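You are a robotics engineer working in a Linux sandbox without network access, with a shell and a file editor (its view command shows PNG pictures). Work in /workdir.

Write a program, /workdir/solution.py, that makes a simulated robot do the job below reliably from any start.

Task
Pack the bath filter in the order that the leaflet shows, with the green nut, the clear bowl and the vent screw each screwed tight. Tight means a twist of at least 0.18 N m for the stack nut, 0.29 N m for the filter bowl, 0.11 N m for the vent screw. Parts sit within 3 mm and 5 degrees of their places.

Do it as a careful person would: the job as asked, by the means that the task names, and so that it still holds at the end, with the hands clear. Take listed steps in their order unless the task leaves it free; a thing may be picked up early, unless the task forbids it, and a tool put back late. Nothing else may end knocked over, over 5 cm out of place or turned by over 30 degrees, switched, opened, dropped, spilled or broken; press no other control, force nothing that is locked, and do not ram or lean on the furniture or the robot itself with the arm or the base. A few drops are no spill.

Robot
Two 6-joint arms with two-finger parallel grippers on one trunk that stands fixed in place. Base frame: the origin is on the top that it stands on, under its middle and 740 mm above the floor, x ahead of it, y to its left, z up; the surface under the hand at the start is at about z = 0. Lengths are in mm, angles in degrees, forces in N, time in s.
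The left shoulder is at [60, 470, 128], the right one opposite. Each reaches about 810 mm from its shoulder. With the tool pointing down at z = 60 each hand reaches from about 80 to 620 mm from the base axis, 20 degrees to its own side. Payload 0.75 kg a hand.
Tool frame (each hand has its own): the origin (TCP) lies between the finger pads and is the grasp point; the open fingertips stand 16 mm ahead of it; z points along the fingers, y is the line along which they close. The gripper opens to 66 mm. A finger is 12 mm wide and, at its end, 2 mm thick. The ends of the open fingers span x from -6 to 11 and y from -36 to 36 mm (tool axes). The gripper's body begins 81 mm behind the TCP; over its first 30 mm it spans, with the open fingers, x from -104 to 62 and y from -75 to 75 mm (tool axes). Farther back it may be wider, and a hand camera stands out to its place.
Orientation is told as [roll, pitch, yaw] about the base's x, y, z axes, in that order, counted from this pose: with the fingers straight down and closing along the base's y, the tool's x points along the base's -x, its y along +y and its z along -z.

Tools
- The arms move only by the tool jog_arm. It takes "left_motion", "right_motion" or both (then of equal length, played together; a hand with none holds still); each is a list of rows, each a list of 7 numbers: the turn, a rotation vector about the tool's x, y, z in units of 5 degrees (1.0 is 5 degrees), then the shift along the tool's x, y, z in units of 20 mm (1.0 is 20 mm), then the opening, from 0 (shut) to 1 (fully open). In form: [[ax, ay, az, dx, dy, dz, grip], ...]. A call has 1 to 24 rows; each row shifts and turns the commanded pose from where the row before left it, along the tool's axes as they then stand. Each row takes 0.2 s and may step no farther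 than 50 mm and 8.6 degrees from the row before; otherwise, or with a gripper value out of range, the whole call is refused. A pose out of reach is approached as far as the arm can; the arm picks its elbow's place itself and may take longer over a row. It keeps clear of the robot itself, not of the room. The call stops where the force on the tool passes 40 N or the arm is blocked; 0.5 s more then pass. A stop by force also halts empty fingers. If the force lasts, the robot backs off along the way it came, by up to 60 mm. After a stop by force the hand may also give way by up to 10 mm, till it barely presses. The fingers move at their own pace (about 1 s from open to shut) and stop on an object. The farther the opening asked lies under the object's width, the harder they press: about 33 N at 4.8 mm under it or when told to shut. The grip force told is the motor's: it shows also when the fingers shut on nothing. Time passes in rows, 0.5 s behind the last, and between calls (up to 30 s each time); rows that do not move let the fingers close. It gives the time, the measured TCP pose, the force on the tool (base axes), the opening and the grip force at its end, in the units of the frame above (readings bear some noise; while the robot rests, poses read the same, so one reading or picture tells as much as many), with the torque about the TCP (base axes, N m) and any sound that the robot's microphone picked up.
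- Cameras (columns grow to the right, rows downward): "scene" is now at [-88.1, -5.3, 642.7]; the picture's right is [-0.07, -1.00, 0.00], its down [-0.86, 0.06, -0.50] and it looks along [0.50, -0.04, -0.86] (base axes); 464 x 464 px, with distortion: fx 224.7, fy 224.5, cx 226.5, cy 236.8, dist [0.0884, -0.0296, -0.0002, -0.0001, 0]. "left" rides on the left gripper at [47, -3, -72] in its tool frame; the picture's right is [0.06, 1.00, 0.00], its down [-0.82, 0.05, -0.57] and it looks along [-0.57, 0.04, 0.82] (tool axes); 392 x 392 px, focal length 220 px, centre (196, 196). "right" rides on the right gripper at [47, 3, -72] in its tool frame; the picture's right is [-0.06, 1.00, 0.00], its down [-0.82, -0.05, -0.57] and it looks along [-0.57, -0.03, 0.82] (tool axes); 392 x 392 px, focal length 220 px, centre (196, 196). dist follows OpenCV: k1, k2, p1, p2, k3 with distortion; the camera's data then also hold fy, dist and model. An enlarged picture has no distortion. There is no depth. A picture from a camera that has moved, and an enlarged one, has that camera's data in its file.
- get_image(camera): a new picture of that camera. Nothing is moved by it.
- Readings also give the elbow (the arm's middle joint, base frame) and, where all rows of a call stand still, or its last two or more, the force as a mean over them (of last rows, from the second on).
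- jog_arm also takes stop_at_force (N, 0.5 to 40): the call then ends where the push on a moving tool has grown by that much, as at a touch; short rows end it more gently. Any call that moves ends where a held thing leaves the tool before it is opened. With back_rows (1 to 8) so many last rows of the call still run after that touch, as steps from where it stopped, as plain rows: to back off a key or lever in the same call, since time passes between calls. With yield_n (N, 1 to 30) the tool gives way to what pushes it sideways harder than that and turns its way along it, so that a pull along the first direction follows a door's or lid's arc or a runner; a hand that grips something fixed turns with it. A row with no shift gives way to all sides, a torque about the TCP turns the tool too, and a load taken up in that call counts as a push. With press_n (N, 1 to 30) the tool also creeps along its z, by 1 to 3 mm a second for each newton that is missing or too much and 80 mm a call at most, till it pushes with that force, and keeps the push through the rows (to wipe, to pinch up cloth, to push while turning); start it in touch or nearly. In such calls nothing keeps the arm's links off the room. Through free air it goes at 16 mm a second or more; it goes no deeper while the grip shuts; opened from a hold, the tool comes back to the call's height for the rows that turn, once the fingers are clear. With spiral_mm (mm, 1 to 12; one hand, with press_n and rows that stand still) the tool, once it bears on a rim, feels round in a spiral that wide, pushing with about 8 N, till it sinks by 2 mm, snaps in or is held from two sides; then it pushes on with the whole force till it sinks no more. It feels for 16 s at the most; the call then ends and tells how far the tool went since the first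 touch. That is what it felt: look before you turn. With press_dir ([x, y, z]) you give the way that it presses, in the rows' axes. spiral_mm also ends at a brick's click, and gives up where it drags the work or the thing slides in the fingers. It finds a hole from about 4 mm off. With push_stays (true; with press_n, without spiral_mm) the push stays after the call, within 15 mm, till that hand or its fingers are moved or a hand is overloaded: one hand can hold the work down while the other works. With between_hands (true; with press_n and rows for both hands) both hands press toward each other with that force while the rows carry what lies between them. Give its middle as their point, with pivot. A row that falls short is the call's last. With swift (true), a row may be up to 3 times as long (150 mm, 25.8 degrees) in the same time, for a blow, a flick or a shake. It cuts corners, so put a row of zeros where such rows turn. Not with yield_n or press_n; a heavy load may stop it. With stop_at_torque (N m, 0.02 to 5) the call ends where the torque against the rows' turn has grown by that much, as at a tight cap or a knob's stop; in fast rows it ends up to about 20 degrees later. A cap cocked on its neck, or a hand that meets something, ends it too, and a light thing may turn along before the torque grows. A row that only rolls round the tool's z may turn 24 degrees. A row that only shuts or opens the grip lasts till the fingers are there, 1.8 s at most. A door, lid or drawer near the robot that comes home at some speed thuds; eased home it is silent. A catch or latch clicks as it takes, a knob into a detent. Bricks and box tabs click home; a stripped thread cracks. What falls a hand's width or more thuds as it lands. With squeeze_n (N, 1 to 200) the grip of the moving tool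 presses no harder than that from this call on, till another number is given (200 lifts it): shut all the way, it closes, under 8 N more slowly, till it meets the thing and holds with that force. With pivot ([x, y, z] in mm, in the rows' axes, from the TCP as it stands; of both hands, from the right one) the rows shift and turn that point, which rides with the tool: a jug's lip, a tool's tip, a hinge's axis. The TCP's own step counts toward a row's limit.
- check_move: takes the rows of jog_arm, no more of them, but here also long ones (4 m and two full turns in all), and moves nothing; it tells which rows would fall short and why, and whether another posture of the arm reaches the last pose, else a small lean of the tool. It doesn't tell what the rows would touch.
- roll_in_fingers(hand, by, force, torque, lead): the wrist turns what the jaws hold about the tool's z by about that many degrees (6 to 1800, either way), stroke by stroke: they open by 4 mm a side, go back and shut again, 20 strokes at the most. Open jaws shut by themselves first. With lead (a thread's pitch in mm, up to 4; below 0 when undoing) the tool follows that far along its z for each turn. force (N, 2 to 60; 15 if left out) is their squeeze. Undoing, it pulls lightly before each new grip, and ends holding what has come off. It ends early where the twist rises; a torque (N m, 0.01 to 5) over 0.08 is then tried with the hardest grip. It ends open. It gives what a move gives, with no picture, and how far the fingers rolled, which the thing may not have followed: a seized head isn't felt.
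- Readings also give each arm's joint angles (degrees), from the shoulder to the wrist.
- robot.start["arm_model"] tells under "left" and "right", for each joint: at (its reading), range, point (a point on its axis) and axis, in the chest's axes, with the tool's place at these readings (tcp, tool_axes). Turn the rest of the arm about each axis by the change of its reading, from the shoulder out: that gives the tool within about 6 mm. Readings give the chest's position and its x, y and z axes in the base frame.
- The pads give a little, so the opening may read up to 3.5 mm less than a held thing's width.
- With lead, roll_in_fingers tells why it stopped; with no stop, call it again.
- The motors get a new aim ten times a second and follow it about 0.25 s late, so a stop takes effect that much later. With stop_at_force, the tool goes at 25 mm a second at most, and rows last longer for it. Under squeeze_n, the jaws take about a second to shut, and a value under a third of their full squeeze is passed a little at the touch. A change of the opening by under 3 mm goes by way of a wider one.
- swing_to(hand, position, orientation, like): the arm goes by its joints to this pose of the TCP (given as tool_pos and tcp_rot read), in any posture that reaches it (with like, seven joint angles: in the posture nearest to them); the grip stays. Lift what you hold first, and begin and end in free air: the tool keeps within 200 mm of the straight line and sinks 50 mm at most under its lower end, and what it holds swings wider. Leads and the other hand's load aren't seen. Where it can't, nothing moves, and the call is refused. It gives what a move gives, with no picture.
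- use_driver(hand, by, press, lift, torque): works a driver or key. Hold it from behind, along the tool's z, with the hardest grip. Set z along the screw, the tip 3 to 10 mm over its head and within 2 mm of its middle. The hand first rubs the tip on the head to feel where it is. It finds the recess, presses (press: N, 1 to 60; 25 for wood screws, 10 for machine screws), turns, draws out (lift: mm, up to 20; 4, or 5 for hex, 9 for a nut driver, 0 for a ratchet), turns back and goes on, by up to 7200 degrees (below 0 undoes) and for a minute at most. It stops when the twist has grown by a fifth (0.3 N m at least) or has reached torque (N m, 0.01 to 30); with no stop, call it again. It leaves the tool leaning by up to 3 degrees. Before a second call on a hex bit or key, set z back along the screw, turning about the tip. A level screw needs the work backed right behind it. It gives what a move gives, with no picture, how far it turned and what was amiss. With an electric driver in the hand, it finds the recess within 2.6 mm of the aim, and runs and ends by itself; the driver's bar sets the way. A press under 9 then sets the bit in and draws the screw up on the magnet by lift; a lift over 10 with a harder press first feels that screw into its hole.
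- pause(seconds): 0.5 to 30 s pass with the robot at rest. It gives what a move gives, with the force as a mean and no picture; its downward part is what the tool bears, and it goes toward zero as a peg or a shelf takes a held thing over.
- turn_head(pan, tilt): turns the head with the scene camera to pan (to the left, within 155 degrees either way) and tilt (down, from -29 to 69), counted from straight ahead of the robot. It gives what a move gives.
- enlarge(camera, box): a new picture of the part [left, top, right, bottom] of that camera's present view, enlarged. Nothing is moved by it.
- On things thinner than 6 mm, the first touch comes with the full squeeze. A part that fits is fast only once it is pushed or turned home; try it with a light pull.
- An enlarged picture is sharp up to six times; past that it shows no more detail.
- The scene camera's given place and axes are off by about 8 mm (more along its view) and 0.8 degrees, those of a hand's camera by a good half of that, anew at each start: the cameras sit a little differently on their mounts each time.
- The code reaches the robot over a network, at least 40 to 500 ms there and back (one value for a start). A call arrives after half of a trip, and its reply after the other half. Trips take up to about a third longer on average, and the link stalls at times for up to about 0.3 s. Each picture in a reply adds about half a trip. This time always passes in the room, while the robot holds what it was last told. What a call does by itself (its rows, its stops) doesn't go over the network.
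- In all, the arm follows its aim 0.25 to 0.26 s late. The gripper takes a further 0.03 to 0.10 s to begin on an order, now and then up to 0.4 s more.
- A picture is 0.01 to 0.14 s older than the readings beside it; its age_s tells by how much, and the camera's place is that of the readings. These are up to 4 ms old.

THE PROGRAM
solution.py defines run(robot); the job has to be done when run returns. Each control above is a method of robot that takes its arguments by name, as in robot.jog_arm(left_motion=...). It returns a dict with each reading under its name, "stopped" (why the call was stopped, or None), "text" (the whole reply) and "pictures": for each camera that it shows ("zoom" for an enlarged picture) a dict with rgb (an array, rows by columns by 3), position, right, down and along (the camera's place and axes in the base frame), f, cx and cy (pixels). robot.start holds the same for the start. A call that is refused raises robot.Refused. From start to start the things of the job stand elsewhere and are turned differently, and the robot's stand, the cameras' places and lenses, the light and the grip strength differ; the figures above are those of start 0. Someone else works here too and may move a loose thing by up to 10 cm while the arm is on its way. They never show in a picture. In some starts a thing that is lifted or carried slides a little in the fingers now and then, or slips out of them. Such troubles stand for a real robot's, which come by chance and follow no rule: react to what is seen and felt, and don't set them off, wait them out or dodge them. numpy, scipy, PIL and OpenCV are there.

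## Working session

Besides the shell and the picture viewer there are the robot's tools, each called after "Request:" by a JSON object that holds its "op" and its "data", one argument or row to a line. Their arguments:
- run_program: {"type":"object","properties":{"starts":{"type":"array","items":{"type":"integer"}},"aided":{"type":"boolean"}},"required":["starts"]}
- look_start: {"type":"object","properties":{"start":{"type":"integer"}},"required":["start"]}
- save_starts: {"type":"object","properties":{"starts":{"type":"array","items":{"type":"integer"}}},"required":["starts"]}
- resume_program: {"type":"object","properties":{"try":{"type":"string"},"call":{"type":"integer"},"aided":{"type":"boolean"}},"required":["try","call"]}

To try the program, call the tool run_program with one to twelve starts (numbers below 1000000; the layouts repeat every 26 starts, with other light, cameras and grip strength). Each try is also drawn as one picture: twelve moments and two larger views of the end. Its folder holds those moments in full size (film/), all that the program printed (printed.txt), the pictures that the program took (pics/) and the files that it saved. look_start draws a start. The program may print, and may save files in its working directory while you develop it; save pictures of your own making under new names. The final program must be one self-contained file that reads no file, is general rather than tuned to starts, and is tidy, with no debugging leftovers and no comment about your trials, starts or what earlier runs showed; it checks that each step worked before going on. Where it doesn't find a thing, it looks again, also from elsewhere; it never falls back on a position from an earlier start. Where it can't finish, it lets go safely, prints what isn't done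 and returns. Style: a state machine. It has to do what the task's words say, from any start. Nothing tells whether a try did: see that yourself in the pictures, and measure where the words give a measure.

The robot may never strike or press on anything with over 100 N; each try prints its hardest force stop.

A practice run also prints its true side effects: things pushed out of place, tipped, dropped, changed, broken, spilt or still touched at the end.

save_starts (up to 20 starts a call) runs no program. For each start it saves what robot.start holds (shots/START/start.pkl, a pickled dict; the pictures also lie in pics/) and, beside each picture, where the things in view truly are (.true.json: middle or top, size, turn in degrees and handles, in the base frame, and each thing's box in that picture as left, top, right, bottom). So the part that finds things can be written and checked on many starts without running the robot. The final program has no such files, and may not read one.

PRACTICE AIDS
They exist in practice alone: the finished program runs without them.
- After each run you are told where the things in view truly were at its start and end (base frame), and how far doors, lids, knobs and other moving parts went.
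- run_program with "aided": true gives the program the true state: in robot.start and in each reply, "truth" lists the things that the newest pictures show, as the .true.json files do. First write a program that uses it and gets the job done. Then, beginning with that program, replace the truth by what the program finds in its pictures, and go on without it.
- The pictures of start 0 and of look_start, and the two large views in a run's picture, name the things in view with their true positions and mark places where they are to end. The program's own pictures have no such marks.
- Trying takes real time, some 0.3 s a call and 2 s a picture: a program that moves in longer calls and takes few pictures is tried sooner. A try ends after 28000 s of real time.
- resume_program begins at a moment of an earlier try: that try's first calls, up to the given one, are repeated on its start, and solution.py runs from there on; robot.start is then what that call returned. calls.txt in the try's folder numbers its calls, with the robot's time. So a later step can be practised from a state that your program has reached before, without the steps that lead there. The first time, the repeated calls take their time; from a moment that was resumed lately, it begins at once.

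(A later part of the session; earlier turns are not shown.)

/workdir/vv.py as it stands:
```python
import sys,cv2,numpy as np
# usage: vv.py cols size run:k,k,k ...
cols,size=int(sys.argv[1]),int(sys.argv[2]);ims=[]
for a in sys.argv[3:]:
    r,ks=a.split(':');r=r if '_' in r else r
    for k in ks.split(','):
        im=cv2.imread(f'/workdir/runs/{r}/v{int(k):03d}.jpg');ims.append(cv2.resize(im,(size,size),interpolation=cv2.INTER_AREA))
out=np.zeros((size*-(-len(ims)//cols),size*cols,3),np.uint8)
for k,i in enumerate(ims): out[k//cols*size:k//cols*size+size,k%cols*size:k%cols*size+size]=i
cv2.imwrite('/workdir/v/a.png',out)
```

Request:
{"op": "run_program", "data": {
  "starts": [104,105,106,107,108,109,110,111,112,113,114,115]
}}

```text
start 104: the program ran to its end; ended at 1535 s after 818 calls; force stops 0; side effects: none; picture: runs/044_start104/film.png
truly, at the start (base frame, mm): seal ring middle [475.0, 100.0, 14.0], turned -90.0 degrees; grid disc middle [361.0, 166.0, 4.0], turned -105.0 degrees; felt pad middle [330.0, -359.0, 4.0], turned 174.0 degrees; grid disc middle [315.0, 66.0, 4.0], turned -96.0 degrees; carbon pad middle [195.0, -247.0, 4.0], turned 160.0 degrees; grid disc middle [187.0, -43.0, 4.0], turned -109.0 degrees; felt pad middle [409.0, 93.0, 4.0], turned -14.0 degrees; grid disc middle [438.0, 181.0, 4.0], turned -64.0 degrees; carbon pad middle [419.0, -140.0, 4.0], turned -101.0 degrees; grid disc middle [239.0, 189.0, 4.0], turned 37.0 degrees; felt pad middle [210.0, -327.0, 4.0], turned 160.0 degrees; press disc middle [316.0, -238.0, 4.0], turned -115.0 degrees; stack nut middle [461.0, -17.0, 7.0], turned -99.0 degrees; filter bowl middle [455.0, -234.0, 65.0], turned -99.0 degrees; vent screw middle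 [254.0, 69.0, 11.0], turned -8.0 degrees; trial strip middle [299.0, 292.0, 14.0], turned -93.0 degrees
truly, at the end (base frame, mm): seal ring middle [365.0, -50.0, 32.0], turned -69.0 degrees; grid disc middle [365.0, -49.0, 112.0], turned -121.0 degrees; felt pad middle [365.0, -49.0, 88.0], turned -164.0 degrees; grid disc middle [365.0, -50.0, 80.0], turned -108.0 degrees; carbon pad middle [365.0, -50.0, 72.0], turned 146.0 degrees; grid disc middle [365.0, -50.0, 48.0], turned -92.0 degrees; felt pad middle [365.0, -49.0, 56.0], turned -13.0 degrees; grid disc middle [365.0, -50.0, 64.0], turned -80.0 degrees; carbon pad middle [365.0, -50.0, 104.0], turned -59.0 degrees; grid disc middle [365.0, -50.0, 96.0], turned 24.0 degrees; felt pad middle [366.0, -50.0, 120.0], turned 122.0 degrees; press disc middle [366.0, -50.0, 128.0], turned -103.0 degrees; stack nut middle [365.0, -50.0, 139.0], turned 92.0 degrees; filter bowl middle [365.0, -50.0, 99.0], turned -99.0 degrees; vent screw middle [365.0, -50.0, 168.0], turned -126.0 degrees; trial rack middle [355.0, 530.0, 70.0], turned -90.0 degrees
The filter is packed, and its nut, bowl and vent screw are tight.
ended at step 15 peak MB 251 cpu 40

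start 105: the program ran to its end; ended at 975 s after 672 calls; force stops 1, the hardest at 45 N; side effects: none; picture: runs/044_start105/film.png
truly, at the start (base frame, mm): seal ring middle [425.0, 0.0, 14.0], turned -90.0 degrees; grid disc middle [494.0, 132.0, 4.0], turned 112.0 degrees; felt pad middle [132.0, -92.0, 4.0], turned 54.0 degrees; grid disc middle [285.0, 20.0, 4.0], turned 83.0 degrees; carbon pad middle [267.0, -48.0, 4.0], turned 95.0 degrees; grid disc middle [364.0, 89.0, 4.0], turned 127.0 degrees; felt pad middle [44.0, -340.0, 4.0], turned 151.0 degrees; grid disc middle [197.0, 88.0, 4.0], turned -84.0 degrees; carbon pad middle [426.0, -99.0, 4.0], turned 149.0 degrees; grid disc middle [389.0, -270.0, 4.0], turned 36.0 degrees; felt pad middle [211.0, -401.0, 4.0], turned 52.0 degrees; press disc middle [277.0, -294.0, 4.0], turned 27.0 degrees; stack nut middle [229.0, -127.0, 7.0], turned -9.0 degrees; filter bowl middle [310.0, -415.0, 65.0], turned 109.0 degrees; vent screw middle [391.0, -346.0, 11.0], turned 66.0 degrees; trial rack middle [305.0, 430.0, 70.0], turned -90.0 degrees
truly, at the end (base frame, mm): seal ring middle [314.0, -151.0, 32.0], turned -114.0 degrees; grid disc middle [315.0, -150.0, 111.0], turned 15.0 degrees; felt pad middle [315.0, -150.0, 56.0], turned 29.0 degrees; grid disc middle [316.0, -150.0, 64.0], turned 76.0 degrees; carbon pad middle [315.0, -150.0, 72.0], turned 76.0 degrees; grid disc middle [315.0, -150.0, 95.0], turned 118.0 degrees; grid disc middle [315.0, -150.0, 80.0], turned -106.0 degrees; carbon pad middle [315.0, -151.0, 103.0], turned 145.0 degrees; grid disc middle [315.0, -150.0, 48.0], turned 76.0 degrees; felt pad middle [315.0, -149.0, 87.0], turned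 178.0 degrees; press disc middle [277.0, -294.0, 4.0], turned 27.0 degrees; stack nut middle [229.0, -127.0, 7.0], turned -9.0 degrees; filter bowl middle [310.0, -415.0, 65.0], turned 109.0 degrees; vent screw middle [391.0, -346.0, 11.0], turned 66.0 degrees; trial rack middle [305.0, 430.0, 70.0], turned -90.0 degrees; rack hanger middle [185.0, 430.0, 66.0], turned -88.0 degrees
Not done: felt pad, press disc, stack nut, filter bowl, vent screw
ended at step 10 peak MB 254 cpu 50

start 106: the program ran to its end; ended at 1510 s after 899 calls; force stops 0; side effects: none; picture: runs/044_start106/film.png
truly, at the start (base frame, mm): seal ring middle [475.0, 100.0, 14.0], turned -90.0 degrees; grid disc middle [104.0, -10.0, 4.0], turned -82.0 degrees; felt pad middle [364.0, -173.0, 4.0], turned -150.0 degrees; grid disc middle [179.0, 132.0, 4.0], turned 97.0 degrees; carbon pad middle [291.0, -222.0, 4.0], turned 111.0 degrees; grid disc middle [256.0, -14.0, 4.0], turned -32.0 degrees; felt pad middle [170.0, -123.0, 4.0], turned -105.0 degrees; grid disc middle [524.0, 198.0, 4.0], turned 54.0 degrees; carbon pad middle [66.0, -199.0, 4.0], turned -32.0 degrees; grid disc middle [419.0, 200.0, 4.0], turned 99.0 degrees; felt pad middle [445.0, -210.0, 4.0], turned 31.0 degrees; press disc middle [438.0, -298.0, 4.0], turned -11.0 degrees; stack nut middle [339.0, 87.0, 7.0], turned -169.0 degrees; filter bowl middle [185.0, -240.0, 65.0], turned 58.0 degrees; vent screw middle [248.0, 117.0, 11.0], turned 55.0 degrees; trial strip middle [333.0, 295.0, 14.0], turned -89.0 degrees
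truly, at the end (base frame, mm): seal ring middle [365.0, -51.0, 32.0], turned -73.0 degrees; grid disc middle [365.0, -50.0, 96.0], turned -122.0 degrees; felt pad middle [365.0, -50.0, 56.0], turned -142.0 degrees; grid disc middle [365.0, -51.0, 64.0], turned 77.0 degrees; carbon pad middle [365.0, -50.0, 104.0], turned 59.0 degrees; grid disc middle [365.0, -50.0, 48.0], turned -47.0 degrees; felt pad middle [365.0, -50.0, 120.0], turned -84.0 degrees; grid disc middle [366.0, -50.0, 112.0], turned 10.0 degrees; carbon pad middle [365.0, -50.0, 72.0], turned -2.0 degrees; grid disc middle [365.0, -50.0, 80.0], turned 76.0 degrees; felt pad middle [365.0, -50.0, 88.0], turned 50.0 degrees; press disc middle [365.0, -50.0, 128.0], turned 20.0 degrees; stack nut middle [365.0, -50.0, 139.0], turned 141.0 degrees; filter bowl middle [365.0, -50.0, 99.0], turned 29.0 degrees; vent screw middle [365.0, -50.0, 168.0], turned -72.0 degrees; trial rack middle [355.0, 530.0, 70.0], turned -90.0 degrees
The filter is packed, and its nut, bowl and vent screw are tight.
ended at step 15 peak MB 251 cpu 42

start 107: the program ran to its end; ended at 1432 s after 755 calls; force stops 0; side effects: none; picture: runs/044_start107/film.png
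truly, at the start (base frame, mm): seal ring middle [425.0, 150.0, 14.0], turned -90.0 degrees; grid disc middle [309.0, 132.0, 4.0], turned -33.0 degrees; felt pad middle [366.0, -343.0, 4.0], turned -133.0 degrees; grid disc middle [175.0, 55.0, 4.0], turned -161.0 degrees; carbon pad middle [350.0, -226.0, 4.0], turned 9.0 degrees; grid disc middle [273.0, 225.0, 4.0], turned -17.0 degrees; felt pad middle [231.0, -121.0, 4.0], turned -81.0 degrees; grid disc middle [352.0, -107.0, 4.0], turned 28.0 degrees; carbon pad middle [387.0, 48.0, 4.0], turned -54.0 degrees; grid disc middle [399.0, 255.0, 4.0], turned 171.0 degrees; felt pad middle [65.0, -207.0, 4.0], turned 105.0 degrees; press disc middle [155.0, -99.0, 4.0], turned 123.0 degrees; stack nut middle [424.0, -39.0, 7.0], turned -90.0 degrees; filter bowl middle [246.0, -200.0, 65.0], turned -96.0 degrees; vent screw middle [94.0, 94.0, 11.0], turned -25.0 degrees; trial strip middle [283.0, 345.0, 14.0], turned -89.0 degrees
truly, at the end (base frame, mm): seal ring middle [315.0, -1.0, 32.0], turned -71.0 degrees; grid disc middle [315.0, 0.0, 64.0], turned -52.0 degrees; felt pad middle [315.0, 0.0, 120.0], turned -98.0 degrees; grid disc middle [315.0, 0.0, 48.0], turned 178.0 degrees; carbon pad middle [315.0, 0.0, 72.0], turned -8.0 degrees; grid disc middle [315.0, 0.0, 112.0], turned -37.0 degrees; felt pad middle [315.0, 0.0, 56.0], turned -69.0 degrees; grid disc middle [315.0, 0.0, 96.0], turned 30.0 degrees; carbon pad middle [315.0, 0.0, 104.0], turned 11.0 degrees; grid disc middle [315.0, 0.0, 80.0], turned 140.0 degrees; felt pad middle [315.0, 0.0, 88.0], turned 57.0 degrees; press disc middle [315.0, 0.0, 127.0], turned 109.0 degrees; stack nut middle [315.0, 0.0, 138.0], turned 115.0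 degrees; filter bowl middle [315.0, 0.0, 99.0], turned -114.0 degrees; vent screw middle [315.0, 0.0, 168.0], turned -148.0 degrees; trial rack middle [305.0, 580.0, 70.0], turned -90.0 degrees
The filter is packed, and its nut, bowl and vent screw are tight.
ended at step 15 peak MB 255 cpu 37

start 108: the program ran to its end; ended at 1514 s after 781 calls; force stops 0; side effects: none; picture: runs/044_start108/film.png
truly, at the start (base frame, mm): seal ring middle [425.0, 150.0, 14.0], turned -90.0 degrees; grid disc middle [191.0, 218.0, 4.0], turned 0.0 degrees; felt pad middle [444.0, -256.0, 4.0], turned 136.0 degrees; grid disc middle [260.0, 88.0, 4.0], turned -2.0 degrees; carbon pad middle [383.0, -176.0, 4.0], turned 106.0 degrees; grid disc middle [436.0, 4.0, 4.0], turned -77.0 degrees; felt pad middle [327.0, -346.0, 4.0], turned -2.0 degrees; grid disc middle [175.0, 143.0, 4.0], turned -16.0 degrees; carbon pad middle [73.0, -197.0, 4.0], turned 95.0 degrees; grid disc middle [380.0, 226.0, 4.0], turned -137.0 degrees; felt pad middle [171.0, -154.0, 4.0], turned -130.0 degrees; press disc middle [427.0, -72.0, 4.0], turned 93.0 degrees; stack nut middle [237.0, -126.0, 7.0], turned 103.0 degrees; filter bowl middle [279.0, -199.0, 65.0], turned 90.0 degrees; vent screw middle [332.0, 150.0, 11.0], turned 14.0 degrees; trial strip middle [317.0, 347.0, 14.0], turned -95.0 degrees
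truly, at the end (base frame, mm): seal ring middle [315.0, 0.0, 32.0], turned -72.0 degrees; grid disc middle [315.0, 0.0, 112.0], turned -8.0 degrees; felt pad middle [315.0, -1.0, 120.0], turned 25.0 degrees; press disc middle [315.0, 0.0, 128.0], turned 107.0 degrees; stack nut middle [315.0, 0.0, 139.0], turned -103.0 degrees; filter bowl middle [315.0, 0.0, 99.0], turned 81.0 degrees; vent screw middle [315.0, 0.0, 168.0], turned -158.0 degrees; trial rack middle [305.0, 580.0, 70.0], turned -90.0 degrees; rectifier middle [235.0, -635.0, 59.0], turned -90.0 degrees; thumb nut middle [185.0, 430.0, 7.0], turned -90.0 degrees; trial strip middle [283.0, 345.0, 14.0], turned -89.0 degrees; trial strip middle [317.0, 347.0, 14.0], turned -95.0 degrees; rack hanger middle [185.0, 580.0, 66.0], turned -88.0 degrees; trial strip middle [249.0, 342.0, 14.0], turned -93.0 degrees; trial strip middle [351.0, 347.0, 14.0], turned -95.0 degrees; trial strip middle [215.0, 342.0, 14.0], turned -93.0 degrees
The filter is packed, and its nut, bowl and vent screw are tight.
ended at step 15 peak MB 254 cpu 37

start 109: the program ran to its end; ended at 1474 s after 868 calls; force stops 0; side effects: none; picture: runs/044_start109/film.png
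truly, at the start (base frame, mm): seal ring middle [475.0, 100.0, 14.0], turned -90.0 degrees; grid disc middle [435.0, 205.0, 4.0], turned 85.0 degrees; felt pad middle [490.0, -81.0, 4.0], turned -17.0 degrees; grid disc middle [278.0, 120.0, 4.0], turned -161.0 degrees; carbon pad middle [103.0, -144.0, 4.0], turned 110.0 degrees; grid disc middle [140.0, 179.0, 4.0], turned -75.0 degrees; felt pad middle [332.0, -257.0, 4.0], turned -113.0 degrees; grid disc middle [267.0, 28.0, 4.0], turned -24.0 degrees; carbon pad middle [399.0, -138.0, 4.0], turned 28.0 degrees; grid disc middle [488.0, 15.0, 4.0], turned 159.0 degrees; felt pad middle [176.0, -25.0, 4.0], turned -167.0 degrees; press disc middle [251.0, -214.0, 4.0], turned 81.0 degrees; stack nut middle [178.0, -130.0, 7.0], turned -68.0 degrees; filter bowl middle [474.0, -224.0, 65.0], turned -76.0 degrees; vent screw middle [319.0, -179.0, 11.0], turned 59.0 degrees; trial strip middle [299.0, 292.0, 14.0], turned -93.0 degrees
truly, at the end (base frame, mm): seal ring middle [365.0, -50.0, 32.0], turned -76.0 degrees; grid disc middle [365.0, -49.0, 112.0], turned 51.0 degrees; felt pad middle [365.0, -50.0, 88.0], turned -8.0 degrees; grid disc middle [365.0, -50.0, 80.0], turned -177.0 degrees; carbon pad middle [365.0, -50.0, 72.0], turned 73.0 degrees; grid disc middle [365.0, -50.0, 96.0], turned -104.0 degrees; felt pad middle [365.0, -50.0, 120.0], turned -101.0 degrees; grid disc middle [365.0, -50.0, 48.0], turned -38.0 degrees; carbon pad middle [365.0, -50.0, 104.0], turned -15.0 degrees; grid disc middle [365.0, -50.0, 64.0], turned 166.0 degrees; felt pad middle [365.0, -50.0, 56.0], turned 170.0 degrees; press disc middle [365.0, -50.0, 128.0], turned 76.0 degrees; stack nut middle [365.0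, -50.0, 138.0], turned 64.0 degrees; filter bowl middle [365.0, -50.0, 99.0], turned -75.0 degrees; vent screw middle [365.0, -50.0, 168.0], turned -26.0 degrees; trial rack middle [355.0, 530.0, 70.0], turned -90.0 degrees
The filter is packed, and its nut, bowl and vent screw are tight.
ended at step 15 peak MB 251 cpu 42

start 110: the program ran to its end; ended at 1361 s after 774 calls; force stops 0; side effects: none; picture: runs/044_start110/film.png
truly, at the start (base frame, mm): seal ring middle [475.0, 150.0, 14.0], turned -90.0 degrees; grid disc middle [382.0, 175.0, 4.0], turned -40.0 degrees; felt pad middle [256.0, -268.0, 4.0], turned 136.0 degrees; grid disc middle [160.0, 221.0, 4.0], turned 114.0 degrees; carbon pad middle [71.0, -84.0, 4.0], turned -42.0 degrees; grid disc middle [129.0, 102.0, 4.0], turned 122.0 degrees; felt pad middle [232.0, -140.0, 4.0], turned -121.0 degrees; grid disc middle [151.0, -71.0, 4.0], turned -59.0 degrees; carbon pad middle [442.0, -98.0, 4.0], turned -22.0 degrees; grid disc middle [239.0, 184.0, 4.0], turned -74.0 degrees; felt pad middle [222.0, 22.0, 4.0], turned -3.0 degrees; press disc middle [454.0, -207.0, 4.0], turned 39.0 degrees; stack nut middle [484.0, 253.0, 7.0], turned 111.0 degrees; filter bowl middle [349.0, -249.0, 65.0], turned 112.0 degrees; vent screw middle [277.0, 87.0, 11.0], turned -51.0 degrees; trial strip middle [367.0, 347.0, 14.0], turned -95.0 degrees
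truly, at the end (base frame, mm): seal ring middle [364.0, -1.0, 32.0], turned -69.0 degrees; grid disc middle [365.0, 0.0, 96.0], turned -55.0 degrees; felt pad middle [365.0, 0.0, 120.0], turned 125.0 degrees; grid disc middle [365.0, 0.0, 112.0], turned 114.0 degrees; carbon pad middle [365.0, 0.0, 104.0], turned -62.0 degrees; grid disc middle [365.0, 1.0, 80.0], turned 92.0 degrees; felt pad middle [365.0, 0.0, 88.0], turned -104.0 degrees; grid disc middle [365.0, 1.0, 48.0], turned -81.0 degrees; carbon pad middle [365.0, 1.0, 72.0], turned -10.0 degrees; grid disc middle [365.0, 0.0, 64.0], turned -80.0 degrees; felt pad middle [365.0, 0.0, 56.0], turned -18.0 degrees; press disc middle [365.0, 1.0, 127.0], turned -8.0 degrees; stack nut middle [365.0, 0.0, 138.0], turned 130.0 degrees; filter bowl middle [365.0, 0.0, 99.0], turned 111.0 degrees; vent screw middle [365.0, 0.0, 168.0], turned -159.0 degrees; rectifier middle [285.0, -635.0, 59.0], turned -90.0 degrees
The filter is packed, and its nut, bowl and vent screw are tight.
ended at step 15 peak MB 252 cpu 36

start 111: the program ran to its end; ended at 1403 s after 760 calls; force stops 0; side effects: none; picture: runs/044_start111/film.png
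truly, at the start (base frame, mm): seal ring middle [475.0, 100.0, 14.0], turned -90.0 degrees; grid disc middle [147.0, -84.0, 4.0], turned 179.0 degrees; felt pad middle [183.0, -165.0, 4.0], turned -138.0 degrees; grid disc middle [405.0, 181.0, 4.0], turned 77.0 degrees; carbon pad middle [320.0, -238.0, 4.0], turned -72.0 degrees; grid disc middle [464.0, -129.0, 4.0], turned -163.0 degrees; felt pad middle [187.0, 22.0, 4.0], turned -179.0 degrees; grid disc middle [396.0, -168.0, 4.0], turned -81.0 degrees; carbon pad middle [248.0, -241.0, 4.0], turned 116.0 degrees; grid disc middle [367.0, 77.0, 4.0], turned 174.0 degrees; felt pad middle [290.0, -320.0, 4.0], turned 79.0 degrees; press disc middle [492.0, -359.0, 4.0], turned 85.0 degrees; stack nut middle [201.0, 180.0, 7.0], turned -11.0 degrees; filter bowl middle [460.0, -259.0, 65.0], turned 13.0 degrees; vent screw middle [283.0, -117.0, 11.0], turned -10.0 degrees; trial strip middle [367.0, 297.0, 14.0], turned -95.0 degrees
truly, at the end (base frame, mm): seal ring middle [365.0, -50.0, 32.0], turned -69.0 degrees; grid disc middle [365.0, -50.0, 112.0], turned 137.0 degrees; felt pad middle [365.0, -50.0, 88.0], turned -120.0 degrees; grid disc middle [365.0, -51.0, 64.0], turned 53.0 degrees; carbon pad middle [365.0, -50.0, 72.0], turned -80.0 degrees; grid disc middle [365.0, -50.0, 96.0], turned -169.0 degrees; felt pad middle [365.0, -50.0, 56.0], turned 159.0 degrees; grid disc middle [365.0, -50.0, 80.0], turned -59.0 degrees; carbon pad middle [365.0, -50.0, 104.0], turned 99.0 degrees; grid disc middle [365.0, -50.0, 48.0], turned 167.0 degrees; felt pad middle [365.0, -50.0, 120.0], turned 80.0 degrees; press disc middle [365.0, -50.0, 128.0], turned 122.0 degrees; stack nut middle [365.0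, -50.0, 138.0], turned -175.0 degrees; filter bowl middle [365.0, -50.0, 99.0], turned 33.0 degrees; vent screw middle [365.0, -50.0, 168.0], turned -45.0 degrees; trial rack middle [355.0, 530.0, 70.0], turned -90.0 degrees
The filter is packed, and its nut, bowl and vent screw are tight.
ended at step 15 peak MB 250 cpu 37

start 112: the program ran to its end; ended at 1714 s after 1064 calls; force stops 0; side effects: none; picture: runs/044_start112/film.png
truly, at the start (base frame, mm): seal ring middle [475.0, 150.0, 14.0], turned -90.0 degrees; grid disc middle [160.0, 76.0, 4.0], turned 139.0 degrees; felt pad middle [456.0, -210.0, 4.0], turned 57.0 degrees; grid disc middle [275.0, 75.0, 4.0], turned -5.0 degrees; carbon pad middle [190.0, -277.0, 4.0], turned 83.0 degrees; grid disc middle [479.0, 20.0, 4.0], turned -12.0 degrees; felt pad middle [384.0, -104.0, 4.0], turned 6.0 degrees; grid disc middle [359.0, 126.0, 4.0], turned -6.0 degrees; carbon pad middle [480.0, -110.0, 4.0], turned 40.0 degrees; grid disc middle [350.0, -180.0, 4.0], turned 134.0 degrees; felt pad middle [154.0, -126.0, 4.0], turned -26.0 degrees; press disc middle [489.0, -331.0, 4.0], turned 125.0 degrees; stack nut middle [361.0, 208.0, 7.0], turned -73.0 degrees; filter bowl middle [291.0, -35.0, 65.0], turned 172.0 degrees; vent screw middle [311.0, -107.0, 11.0], turned -27.0 degrees; trial strip middle [299.0, 342.0, 14.0], turned -93.0 degrees
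truly, at the end (base frame, mm): seal ring middle [364.0, -1.0, 32.0], turned -84.0 degrees; grid disc middle [365.0, 0.0, 112.0], turned 168.0 degrees; felt pad middle [365.0, 0.0, 120.0], turned 80.0 degrees; grid disc middle [365.0, 0.0, 48.0], turned -18.0 degrees; carbon pad middle [365.0, 0.0, 104.0], turned 53.0 degrees; grid disc middle [365.0, 0.0, 64.0], turned -54.0 degrees; felt pad middle [365.0, 0.0, 88.0], turned -43.0 degrees; grid disc middle [365.0, 0.0, 80.0], turned -35.0 degrees; carbon pad middle [365.0, 0.0, 72.0], turned 9.0 degrees; grid disc middle [365.0, 0.0, 96.0], turned 137.0 degrees; felt pad middle [365.0, 0.0, 56.0], turned -29.0 degrees; press disc middle [365.0, 0.0, 127.0], turned 168.0 degrees; stack nut middle [365.0, 0.0, 138.0], turned 112.0 degrees; filter bowl middle [365.0, 0.0, 99.0], turned 158.0 degrees; vent screw middle [365.0, 0.0, 168.0], turned -95.0 degrees; rectifier middle [285.0, -635.0, 59.0], turned -90.0 degrees
The filter is packed, and its nut, bowl and vent screw are tight.
ended at step 15 peak MB 254 cpu 61

start 113: the program ran to its end; ended at 1376 s after 779 calls; force stops 0; side effects: none; picture: runs/044_start113/film.png
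truly, at the start (base frame, mm): seal ring middle [475.0, 100.0, 14.0], turned -90.0 degrees; grid disc middle [231.0, 147.0, 4.0], turned 56.0 degrees; felt pad middle [238.0, -236.0, 4.0], turned 90.0 degrees; grid disc middle [248.0, -12.0, 4.0], turned 163.0 degrees; carbon pad middle [304.0, -228.0, 4.0], turned -17.0 degrees; grid disc middle [319.0, -134.0, 4.0], turned -2.0 degrees; felt pad middle [413.0, -174.0, 4.0], turned -170.0 degrees; grid disc middle [131.0, 101.0, 4.0], turned -117.0 degrees; carbon pad middle [420.0, -276.0, 4.0], turned 90.0 degrees; grid disc middle [432.0, 228.0, 4.0], turned 126.0 degrees; felt pad middle [137.0, -159.0, 4.0], turned 98.0 degrees; press disc middle [459.0, -95.0, 4.0], turned -27.0 degrees; stack nut middle [374.0, 93.0, 7.0], turned 158.0 degrees; filter bowl middle [435.0, -367.0, 65.0], turned -24.0 degrees; vent screw middle [282.0, 69.0, 11.0], turned 0.0 degrees; trial strip middle [299.0, 292.0, 14.0], turned -93.0 degrees
truly, at the end (base frame, mm): seal ring middle [365.0, -50.0, 32.0], turned -70.0 degrees; grid disc middle [365.0, -50.0, 80.0], turned 32.0 degrees; felt pad middle [365.0, -49.0, 120.0], turned 73.0 degrees; grid disc middle [365.0, -49.0, 48.0], turned 150.0 degrees; carbon pad middle [365.0, -49.0, 72.0], turned -16.0 degrees; grid disc middle [365.0, -50.0, 64.0], turned -1.0 degrees; felt pad middle [365.0, -50.0, 56.0], turned -154.0 degrees; grid disc middle [366.0, -50.0, 96.0], turned -148.0 degrees; carbon pad middle [365.0, -50.0, 104.0], turned 156.0 degrees; grid disc middle [365.0, -50.0, 112.0], turned 140.0 degrees; felt pad middle [365.0, -50.0, 88.0], turned 122.0 degrees; press disc middle [365.0, -50.0, 128.0], turned -76.0 degrees; stack nut middle [365.0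, -50.0, 139.0], turned -11.0 degrees; filter bowl middle [365.0, -50.0, 99.0], turned -8.0 degrees; vent screw middle [365.0, -50.0, 168.0], turned -114.0 degrees; trial rack middle [355.0, 530.0, 70.0], turned -90.0 degrees
The filter is packed, and its nut, bowl and vent screw are tight.
ended at step 15 peak MB 249 cpu 42

start 114: the program ran to its end; ended at 1689 s after 827 calls; force stops 0; side effects: none; picture: runs/044_start114/film.png
truly, at the start (base frame, mm): seal ring middle [475.0, 100.0, 14.0], turned -90.0 degrees; grid disc middle [383.0, 91.0, 4.0], turned 140.0 degrees; felt pad middle [279.0, -149.0, 4.0], turned 10.0 degrees; grid disc middle [381.0, 171.0, 4.0], turned 61.0 degrees; carbon pad middle [398.0, -340.0, 4.0], turned -97.0 degrees; grid disc middle [287.0, 156.0, 4.0], turned 68.0 degrees; felt pad middle [161.0, -218.0, 4.0], turned 129.0 degrees; grid disc middle [287.0, 22.0, 4.0], turned 69.0 degrees; carbon pad middle [386.0, -207.0, 4.0], turned -58.0 degrees; grid disc middle [162.0, 131.0, 4.0], turned 167.0 degrees; felt pad middle [176.0, -100.0, 4.0], turned -63.0 degrees; press disc middle [239.0, -217.0, 4.0], turned -80.0 degrees; stack nut middle [467.0, -3.0, 7.0], turned 153.0 degrees; filter bowl middle [474.0, -203.0, 65.0], turned -84.0 degrees; vent screw middle [310.0, 88.0, 11.0], turned -148.0 degrees; trial strip middle [299.0, 292.0, 14.0], turned -93.0 degrees
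truly, at the end (base frame, mm): seal ring middle [365.0, -51.0, 32.0], turned -72.0 degrees; grid disc middle [365.0, -50.0, 80.0], turned 131.0 degrees; felt pad middle [365.0, -51.0, 88.0], turned 9.0 degrees; grid disc middle [365.0, -50.0, 112.0], turned 54.0 degrees; carbon pad middle [365.0, -50.0, 104.0], turned -63.0 degrees; grid disc middle [365.0, -50.0, 64.0], turned 51.0 degrees; felt pad middle [365.0, -50.0, 120.0], turned 105.0 degrees; grid disc middle [366.0, -50.0, 48.0], turned 73.0 degrees; carbon pad middle [365.0, -50.0, 72.0], turned -44.0 degrees; grid disc middle [366.0, -50.0, 96.0], turned 140.0 degrees; felt pad middle [365.0, -50.0, 56.0], turned -81.0 degrees; press disc middle [365.0, -50.0, 128.0], turned -92.0 degrees; stack nut middle [365.0, -50.0, 139.0], turned -104.0 degrees; filter bowl middle [365.0, -50.0, 99.0], turned -82.0 degrees; vent screw middle [365.0, -50.0, 168.0], turned 100.0 degrees; trial rack middle [355.0, 530.0, 70.0], turned -90.0 degrees
The filter is packed, and its nut, bowl and vent screw are tight.
ended at step 15 peak MB 253 cpu 40

start 115: the program ran to its end; ended at 1451 s after 729 calls; force stops 1, the hardest at 54 N; side effects: none; picture: runs/044_start115/film.png
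truly, at the start (base frame, mm): seal ring middle [475.0, 100.0, 14.0], turned -90.0 degrees; grid disc middle [466.0, -83.0, 4.0], turned 109.0 degrees; felt pad middle [260.0, -32.0, 4.0], turned 89.0 degrees; grid disc middle [363.0, 126.0, 4.0], turned -68.0 degrees; carbon pad middle [305.0, -279.0, 4.0], turned -153.0 degrees; grid disc middle [501.0, 210.0, 4.0], turned -46.0 degrees; felt pad middle [171.0, 7.0, 4.0], turned 144.0 degrees; grid disc middle [229.0, 94.0, 4.0], turned 94.0 degrees; carbon pad middle [166.0, -186.0, 4.0], turned 50.0 degrees; grid disc middle [384.0, 43.0, 4.0], turned -1.0 degrees; felt pad middle [357.0, -179.0, 4.0], turned 46.0 degrees; press disc middle [91.0, -220.0, 4.0], turned 21.0 degrees; stack nut middle [467.0, -184.0, 7.0], turned -158.0 degrees; filter bowl middle [429.0, -312.0, 65.0], turned 100.0 degrees; vent screw middle [258.0, -362.0, 11.0], turned -106.0 degrees; trial strip middle [299.0, 292.0, 14.0], turned -93.0 degrees
truly, at the end (base frame, mm): seal ring middle [365.0, -50.0, 32.0], turned -69.0 degrees; grid disc middle [365.0, -50.0, 80.0], turned 150.0 degrees; felt pad middle [366.0, -50.0, 88.0], turned 77.0 degrees; grid disc middle [365.0, -51.0, 112.0], turned -82.0 degrees; carbon pad middle [365.0, -50.0, 72.0], turned -137.0 degrees; grid disc middle [365.0, -51.0, 96.0], turned -124.0 degrees; felt pad middle [365.0, -50.0, 56.0], turned 123.0 degrees; grid disc middle [365.0, -50.0, 48.0], turned 76.0 degrees; carbon pad middle [364.0, -50.0, 104.0], turned 34.0 degrees; grid disc middle [366.0, -50.0, 64.0], turned 22.0 degrees; felt pad middle [366.0, -50.0, 120.0], turned 56.0 degrees; press disc middle [364.0, -50.0, 128.0], turned -16.0 degrees; stack nut middle [365.0, -50.0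, 139.0], turned -8.0 degrees; filter bowl middle [365.0, -50.0, 99.0], turned 109.0 degrees; vent screw middle [365.0, -50.0, 168.0], turned -121.0 degrees; trial rack middle [355.0, 530.0, 70.0], turned -90.0 degrees
The filter is packed, and its nut, bowl and vent screw are tight.
ended at step 15 peak MB 254 cpu 39
```

```bash
cd /workdir; python3 dig.py 044 | cut -c1-700; grep -v "^ *[0-9]* *[0-9.]*   " runs/044_start105/log.txt | tail -40 | cut -c1-220
```

```text
044_start104 search3@150 align4@205 align5@248 align6@290 back_off12@491 set_aside12@502 held13@643=['-0.45', '-0.2', '2.74', '1.09', '0.58', '0.46']
    tw {12: '0.48', 13: '0.63', 14: '0.23 0.25 0.21 0.26 0.27'} placed {0: (-0.49, 0.47), 12: (0.04, 0.69), 13: (0.89, 0.49), 14: (0.44, 0.64)}
044_start105 align1@100 STOP[lower4@215:F] set_aside9@357 set_aside10@427 search10@475 search10@484 search10@531 search10@578 search10@625 search10@672 give_up10@672
    tw {} placed {0: (-0.86, 0.61)}
044_start106 align2@143 align5@265 held5@270=['-0.15', '0.2', '0.43', '8.78', '0.67', '0.74'] align6@311 align9@417 align9@430 align9@444 align10@494 set_aside12@552 set_aside14@781
    tw {12: '0.22 0.05 0.12 0.53', 13: '0.81', 14: '0.23 0.24 0.24 0.25 0.43'} placed {0: (-0.62, 0.55), 12: (2.46, 0.61), 13: (0.32, 0.46), 14: (-0.36, 0.47)}
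044_start107 align1@105 align3@168 held8@327=['-0.24', '-0.29', '0.91', '7.04', '0.70', '0.58']
    tw {12: '0.17 0.16 0.09 0.07 0.36', 13: '0.59', 14: '0.28'} placed {0: (-0.36, 0.61), 12: (2.13, 0.56), 13: (0.33, 0.54), 14: (-0.49, 0.5)}
044_start108 align2@134 back_off4@207 held13@584=['0.55', '-0.18', '1.75', '0.75', '0.59', '0.49']
    tw {12: '0.44', 13: '0.57', 14: '0.26 0.18 0.30'} placed {0: (-0.1, 0.55), 12: (2.57, 0.52), 13: (0.61, 0.48), 14: (-2.1, 0.59)}
044_start109 align3@192 align4@236 align4@246 align4@256 align7@350 align7@364 align7@372 set_aside8@398 align10@477
    tw {12: '0.50', 13: '0.74', 14: '0.34'} placed {0: (-0.4, 0.53), 12: (-0.6, 0.65), 13: (0.61, 0.37), 14: (0.61, 0.58)}
044_start110 align11@449
    tw {12: '0.47', 13: '0.09 0.57', 14: '0.25 0.31'} placed {0: (-0.1, 0.58), 12: (1.92, 0.56), 13: (1.0, 0.44), 14: (0.28, 0.49)}
044_start111 set_aside12@446
    tw {12: '0.52', 13: '0.06 0.05 0.61', 14: '0.40'} placed {0: (-0.09, 0.55), 12: (2.05, 0.65), 13: (0.58, 0.41), 14: (-0.39, 0.45)}
044_start112 survey0@50 set_aside4@259 held5@314=['-3.66', '0.07', '0.86', '3.25', '0.72', '0.45'] align5@324 held5@329=['-4.08', '0.15', '5.61', '7.18', '0.67', '0.33'] align5@335 held5@340=['-3.68', '-0.14', '6.2', '12.90', '0.65', '0.28'] align5@348 held5@353=['-2.87', '-1.4', '6.75', '9.04', '0.64', '0.35'] align5@362 held5@367=['-4.3', '1.65', '6.57', '22.38', '0.64', '0.23'] align5@375 held5@380=['-4.84', '0.87', '7.34', '17.28', '0.64', '0.26'] align5@386 held5@391=['-3.79', '0.63', '5.61', '7.85', '0.66', '0.31'] align5@399 held5@404=['-2.88', '-0.31', '5.96', '19.69', '0.65', '0.29'] align5@412 held5@417=['-3.94', '0.4', '6.42', '12.76', '0.64', '0.34'] align5@426 held5@431=['-3.51'
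    tw {12: '0.46', 13: '0.68', 14: '0.22 0.21 0.20 0.23 0.30'} placed {0: (0.12, 0.48), 12: (0.58, 0.64), 13: (0.08, 0.46), 14: (0.6, 0.6)}
044_start113 align7@300 align9@369 set_aside12@451 set_aside14@672
    tw {12: '0.55', 13: '0.61', 14: '0.29'} placed {0: (-0.67, 0.56), 12: (-0.4, 0.69), 13: (0.6, 0.56), 14: (-0.19, 0.62)}
044_start114 held0@65=['-0.05', '-0.76', '0.4', '0.22', '0.78', '0.46'] align3@168 align4@212 held9@366=['-5.07', '0.01', '1.31', '2.29', '0.70', '0.36'] align10@414 set_aside12@476 held13@623=['-1.3', '-0.07', '5.56', '0.51', '0.59', '0.46'] set_aside14@716
    tw {12: '0.51', 13: '0.61', 14: '0.38'} placed {0: (-0.54, 0.48), 12: (-0.33, 0.76), 13: (-0.21, 0.42), 14: (-0.6, 0.55)}
044_start115 align0@70 held0@75=['1.43', '0.51', '1.72', '5.21', '0.78', '0.54'] STOP[lower6@272:F] align11@402 held13@556=['1.64', '0.14', '1.91', '1.03', '0.59', '0.43']
    tw {12: '0.49', 13: '0.62', 14: '0.37'} placed {0: (-0.49, 0.48), 12: (-0.61, 0.7), 13: (0.1, 0.33), 14: (-0.18, 0.65)}
 338  486.0 entered [0.48 0.36 5.78]
 338  486.0 == lower 8
 340  488.6 == release 8
 343  492.8 == inspect 8
 345  494.2 == choose 9
 345  494.2 choose grid disc left [487.6  127.19   4.  ] 7.33 1.28 24.00 True
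 345  494.2 == approach 9
 355  510.9 force [-10.3   7.9   1.7]
 356  512.7 shut 37.90 [1.46 1.55 2.11]
 357  514.1 == set_aside 9
 357  514.1 aside [230. -50.   4.] -81.90
 366  528.5 == choose 9
 366  528.5 choose grid disc right [231.02 -51.38   4.  ] 8.00 67.78 24.00 False
 366  528.5 == approach 9
 373  541.7 force [1.8 1.9 4.9]
 374  543.2 shut 40.60 [0.79 0.   0.51]
 375  544.6 == carry 9
 376  547.4 == align 9
 386  558.3 entered [-0.1  -0.51  5.57]
 386  558.3 == lower 9
 388  560.7 == release 9
 391  564.1 == inspect 9
 393  565.5 == choose 10
 425  583.9 force [0.7 2.4 5.5]
 426  585.1 shut 38.90 [-0.26 -0.29  0.16]
 427  586.5 == set_aside 10
 444  594.9 == choose 10
 531  702.5 search ((pres, [ 275. -295.]), (stac, [ 226. -128.]), (vent, [ 388. -345.]), (filt, [ 309. -415.])) [v61]
 531  702.5 == choose 10
 531  702.5 == search 10
 578  793.3 search ((pres, [ 275. -295.]), (stac, [ 226. -128.]), (vent, [ 388. -345.]), (filt, [ 308. -415.])) [v62]
 578  793.3 == choose 10
 578  793.3 == search 10
 625  883.6 search ((pres, [ 275. -295.]), (stac, [ 226. -128.]), (vent, [ 388. -345.]), (filt, [ 308. -416.])) [v63]
 625  883.6 == choose 10
 625  883.6 == search 10
 672  974.6 search ((pres, [ 275. -295.]), (stac, [ 226. -128.]), (vent, [ 388. -345.]), (filt, [ 308. -415.])) [v64]
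 672  974.6 == choose 10
 672  974.6 == search 10
 672  974.6 == give_up 10
```

```bash
cd /workdir && awk '$1>=393 && $1<=486' runs/044_start105/log.txt | cut -c1-200; awk '$1>=427 && $1<=445' runs/044_start105/replies.txt | cut -c1-330; python3 vv.py 4 340 044_start105:56,57,58,59
```

```text
 393  565.5 == choose 10
 419    0.0 choose felt pad right [  41.32 -341.23    4.  ] 5.33 258.26 20.00 True
 419    0.0 == approach 10
 422    0.0 look ([0.14 0.56 0.7 ], 1.00, 1.00, 0.00, 0.00) () [v57]
 422    0.0 == grasp 10
 424    0.0 rod ([0.05 0.25 1.4 ], 1.00, 1.00) [v58]
 425  583.9   sink [ 0.4  -0.21 -0.52]
 425  583.9   centre [ 0.4  -0.21 -0.52]
 425  583.9 force [0.7 2.4 5.5]
 426  585.1 shut 38.90 [-0.26 -0.29  0.16]
 427  586.5 == set_aside 10
 438    0.0 aside [  41.71 -340.11    4.  ] 258.01
 441  591.8   sink [ 0.3   0.55 -0.24]
 444  594.9 == choose 10
 472    0.0 choose felt pad right [  41.24 -339.71    4.  ] 5.33 258.19 20.00 True
 472    0.0 == approach 10
 475    0.0 look None () [v59]
 475    0.0 == search 10
 484    0.0 search ((pres, [ 275. -295.]), (stac, [ 226. -128.]), (vent, [ 388. -345.]), (filt, [ 306. -413.])) [v60]
 484    0.0 == choose 10
 484    0.0 == search 10
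427 jog_arm {'right_motion': 4} right_tool_pos=[49.0, -334.9, 65.1] right_tcp_rot=[0.4, 21.6, 79.9] right_force=[0.4, 0.6, -7.4] right_moment=[0.27, 0.06, -0.05] right_width=38.9 right_grip_force=33.0 right_joint angles=[89.1, -17.1, 0.0, 144.4, 3.9, 74.1, 7.4]
428 check_move {'right_motion': 9} 
429 check_move {'right_motion': 9} 
430 check_move {'right_motion': 9} 
431 check_move {'right_motion': 9} 
432 check_move {'right_motion': 9} 
433 check_move {'right_motion': 9} 
434 check_move {'right_motion': 9} 
435 check_move {'right_motion': 9} 
436 check_move {'right_motion': 9} 
437 check_move {'right_motion': 9} 
438 check_move {'right_motion': 9} 
439 jog_arm {'right_motion': 3} right_tool_pos=[49.9, -336.1, 67.5] right_tcp_rot=[0.4, 21.4, 79.8] right_force=[-0.6, 8.5, -1.2] right_moment=[0.27, 0.07, -0.06] right_width=38.9 right_grip_force=32.9 right_joint angles=[88.9, -17.9, 0.0, 144.4, 3.8, 74.7, 7.4]
440 jog_arm {'right_motion': 5} right_tool_pos=[48.5, -335.6, 30.9] right_tcp_rot=[0.2, 21.5, 79.6] right_force=[0.0, 2.0, 5.4] right_moment=[-0.3, -0.07, 0.08] right_width=38.9 right_grip_force=33.0 right_joint angles=[89.3, -11.3, 0.0, 147.8, 4.1, 64.8, 7.2]
441 jog_arm {'right_motion': 2} right_tool_pos=[48.6, -335.2, 22.2] right_tcp_rot=[0.5, 21.5, 79.4] right_force=[-1.0, 2.7, 5.1] right_moment=[-0.3, -0.11, 0.11] right_width=38.9 right_grip_force=32.7 right_joint angles=[88.9, -9.5, 0.0, 148.4, 4.5, 62.4, 6.7]
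442 jog_arm {'right_motion': 1} right_tool_pos=[48.6, -335.3, 22.2] right_tcp_rot=[0.5, 21.5, 79.4] right_force=[-1.7, -0.8, -2.5] right_moment=[0.31, 0.05, -0.09] right_width=38.9 right_grip_force=32.3 right_joint angles=[88.9, -9.5, 0.0, 148.4, 4.5, 62.4, 6.7]
443 jog_arm {'right_motion': 1} right_tool_pos=[48.6, -335.3, 22.2] right_tcp_rot=[0.5, 21.5, 79.4] right_force=[0.5, -2.0, -1.4] right_mean force=[-0.03, -2.15, -2.04] right_moment=[0.34, 0.03, -0.05] right_width=51.8 right_grip_force=0.0 right_joint angles=[88.9, -9.5, 0.0, 148.4, 4.5, 62.5, 6.8]
444 jog_arm {'right_motion': 3} right_tool_pos=[49.2, -336.1, 50.7] right_tcp_rot=[0.4, 21.7, 79.3] right_force=[-0.1, 1.0, -6.1] right_moment=[0.26, 0.09, -0.08] right_width=51.8 right_grip_force=0.0 right_joint angles=[88.8, -15.0, 0.0, 146.0, 4.1, 70.4, 7.4]
445 jog_arm {'right_motion': 18} right_tool_pos=[278.6, -469.8, 324.3] right_tcp_rot=[0.0, 1.5, 1.3] right_force=[-0.5, 0.7, -6.1] right_moment=[0.16, -0.31, 0.06] right_width=51.8 right_grip_force=0.1 right_joint angles=[0.0, -22.6, 0.0, 94.0, 0.0, 110.2, -1.3]
```

View /workdir/v/a.png

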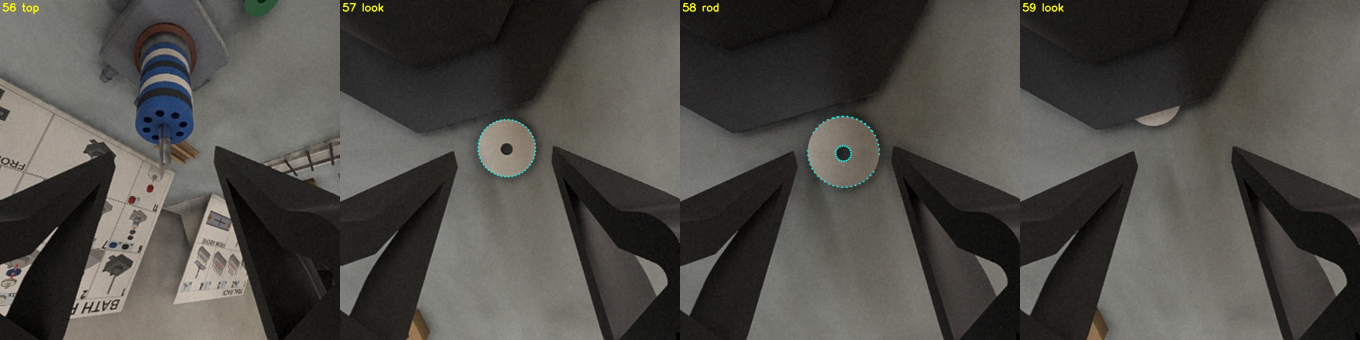

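```bash
cd /workdir && awk '$1>=296 && $1<=345' runs/044_start112/log.txt | cut -c1-160; python3 dig.py 044_start112 | cut -c700-2000
```

```text
 296  471.3 == choose 5
 299    0.0 choose grid disc left [159.58  77.34   4.  ] 8.00 -75.77 24.00 False
 299    0.0 == approach 5
 302    0.0 look ([ 2.14 -0.09 -3.94], 1.00, 0.98, 0.00, 0.00) () [v30]
 302    0.0 == grasp 5
 304    0.0 rod ([ 0.94 -2.41 -3.11], 1.00, 0.76) [v31]
 305  487.3   sink [-1.39 -1.41 -0.1 ]
 305  487.3   centre [-1.39 -1.41 -0.1 ]
 305  487.3 force [-0.1 -1.1  5. ]
 306  488.8 shut 40.30 [-1.34  0.65  0.39]
 307  490.2 == carry 5
 308  494.6 == align 5
 314    0.0   error left [ 0.1   0.02 -0.55]
 314    0.0   error right [-3.45  2.42  0.23]
 314    0.0 rod [v32]
 314    0.0 rod [v33]
 314    0.0 held 40.30 ([-3.66  0.07  0.86], 3.25, 0.72, 0.45)
 314    0.0 == insert 5
 316  502.6   sink [-1.9   0.7  -1.18]
 317  503.4   sink [-1.95  0.69 -0.88]
 318  504.1   centre [-1.92  0.76 -0.77]
 319  504.9   centre [-1.57  0.95 -0.79]
 320  505.7   centre [ 2.6  -0.16 -1.04]
 321  506.5   centre [ 0.12 -1.06 -2.42]
 322  507.2   centre [-0.81 -1.15 -0.31]
 324  509.7 entered [-3.1   1.41 -1.38]
 324  509.7 == align 5
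 329    0.0   error left [ 0.53  0.13 -1.22]
 329    0.0   error right [-3.15  2.19  0.35]
 329    0.0 rod [v34]
 329    0.0 rod [v35]
 329    0.0 held 39.00 ([-4.08  0.15  5.61], 7.18, 0.67, 0.33)
 329    0.0 == insert 5
 331  514.1   sink [0.18 0.55 1.26]
 331  514.1   centre [0.18 0.55 1.26]
 332  514.9   centre [-1.25 -0.13  0.96]
 333  515.6   centre [0.71 0.54 1.56]
 334  516.4   centre [-0.2   0.32  1.35]
 335  518.2 entered [-2.77  1.63 -0.83]
 335  518.2 == align 5
 340    0.0   error left [ 0.09  0.02 -0.55]
 340    0.0   error right None
 340    0.0 rod [v36]
 340    0.0 rod [v37]
 340    0.0 held 38.70 ([-3.68 -0.14  6.2 ], 12.90, 0.65, 0.28)
 340    0.0 == insert 5
 342  522.4   sink [-0.59  0.54  0.46]
 342  522.4   centre [-0.59  0.54  0.46]
 343  523.1   centre [0.9  1.43 1.33]
 344  523.9   centre [0.33 0.78 0.67]
 345  524.7   centre [0.21 0.71 0.56]
', '0.33', '6.', '7.51', '0.65', '0.30'] align5@440 held5@445=['-3.85', '1.31', '6.16', '6.51', '0.66', '0.32'] align5@450 held5@455=['-4.34', '1.22', '7.43', '22.32', '0.64', '0.30'] align5@463 held5@468=['-3.62', '0.11', '5.62', '13.04', '0.65', '0.29'] align5@478 held5@483=['-3.12', '-0.36', '6.54', '7.03', '0.65', '0.28'] align5@491 held5@496=['-4.09', '0.73', '6.26', '6.57', '0.66', '0.30'] set_aside5@497 align5@516 held5@521=['-4.12', '0.11', '2.63', '1.81', '0.73', '0.39'] set_aside6@544
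```

```bash
cd /workdir && python3 vv.py 4 400 044_start112:32,33,34,35; awk '$1>=497 && $1<=544' runs/044_start112/log.txt | grep -E "error|held|entered|\[v" | cut -c1-160;  grep -E "held" runs/044_start112/log.txt | awk '$1<300 || $1>530' | cut -c1-100; grep -B4 "366 .*held" runs/044_start114/log.txt
```

```text
 508    0.0 look ([ 1.83  0.7  -0.83], 1.00, 0.96, 0.00, 0.00) () [v62]
 510    0.0 rod ([ 0.82 -0.05  0.14], 1.00, 0.77) [v63]
 521    0.0   error left [ 0.34  0.08 -0.51]
 521    0.0   error right None
 521    0.0 rod [v64]
 521    0.0 rod [v65]
 521    0.0 held 41.00 ([-4.12  0.11  2.63], 1.81, 0.73, 0.39)
 525  682.4 entered [-0.11 -0.34  5.46]
 534    0.0 top grid disc [v66]
 539    0.0 look ([-0.96  0.1  -0.25], 1.00, 1.00, 0.00, 0.00) () [v67]
 541    0.0 rod ([-0.03  0.13 -0.14], 1.00, 0.96) [v68]
 110    0.0 held 55.40 ([-3.11 -1.09  3.21], 0.92, 0.85, 0.60)
 156    0.0 held 38.40 ([ 4.17  0.88 -1.88], 0.58, 0.75, 0.70)
 191    0.0 held 39.40 ([1.66 0.48 0.02], 0.43, 0.74, 0.96)
 230    0.0 held 40.30 ([-2.08  0.52 -0.14], 1.11, 0.76, 0.54)
 284    0.0 held 41.00 ([ 1.44  0.43 -0.66], 1.08, 0.76, 0.71)
 567    0.0 held 40.00 ([ 0.97  0.58 -0.82], 0.84, 0.72, 0.74)
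 594    0.0 held 41.00 ([ 0.52  0.07 -0.11], 0.62, 0.71, 0.80)
 625    0.0 held 41.00 ([0.6  0.28 2.32], 0.31, 0.73, 0.85)
 653    0.0 held 38.10 ([ 2.27 -0.32 -0.17], 0.56, 0.68, 0.82)
 684    0.0 held 37.80 ([-1.19  0.2  -0.12], 0.09, 0.67, 0.63)
 714    0.0 held 38.10 ([ 1.48  0.01 -0.43], 0.20, 0.67, 0.78)
 741    0.0 held 25.30 ([2.96 0.69 3.45], 0.99, 0.56, 0.78)
 861    0.0 held 54.10 ([-0.02 -0.18  5.89], 0.38, 0.57, 0.55)
 957    0.0 held 22.40 ([0.68 0.55 2.72], 1.95, 0.54, 0.57)
 366    0.0   error left [ 0.25  0.15 -0.28]
 366    0.0   error right [-2.91  2.12  0.42]
 366    0.0 rod [v53]
 366    0.0 rod [v54]
 366    0.0 held 39.40 ([-5.07  0.01  1.31], 2.29, 0.70, 0.36)
```

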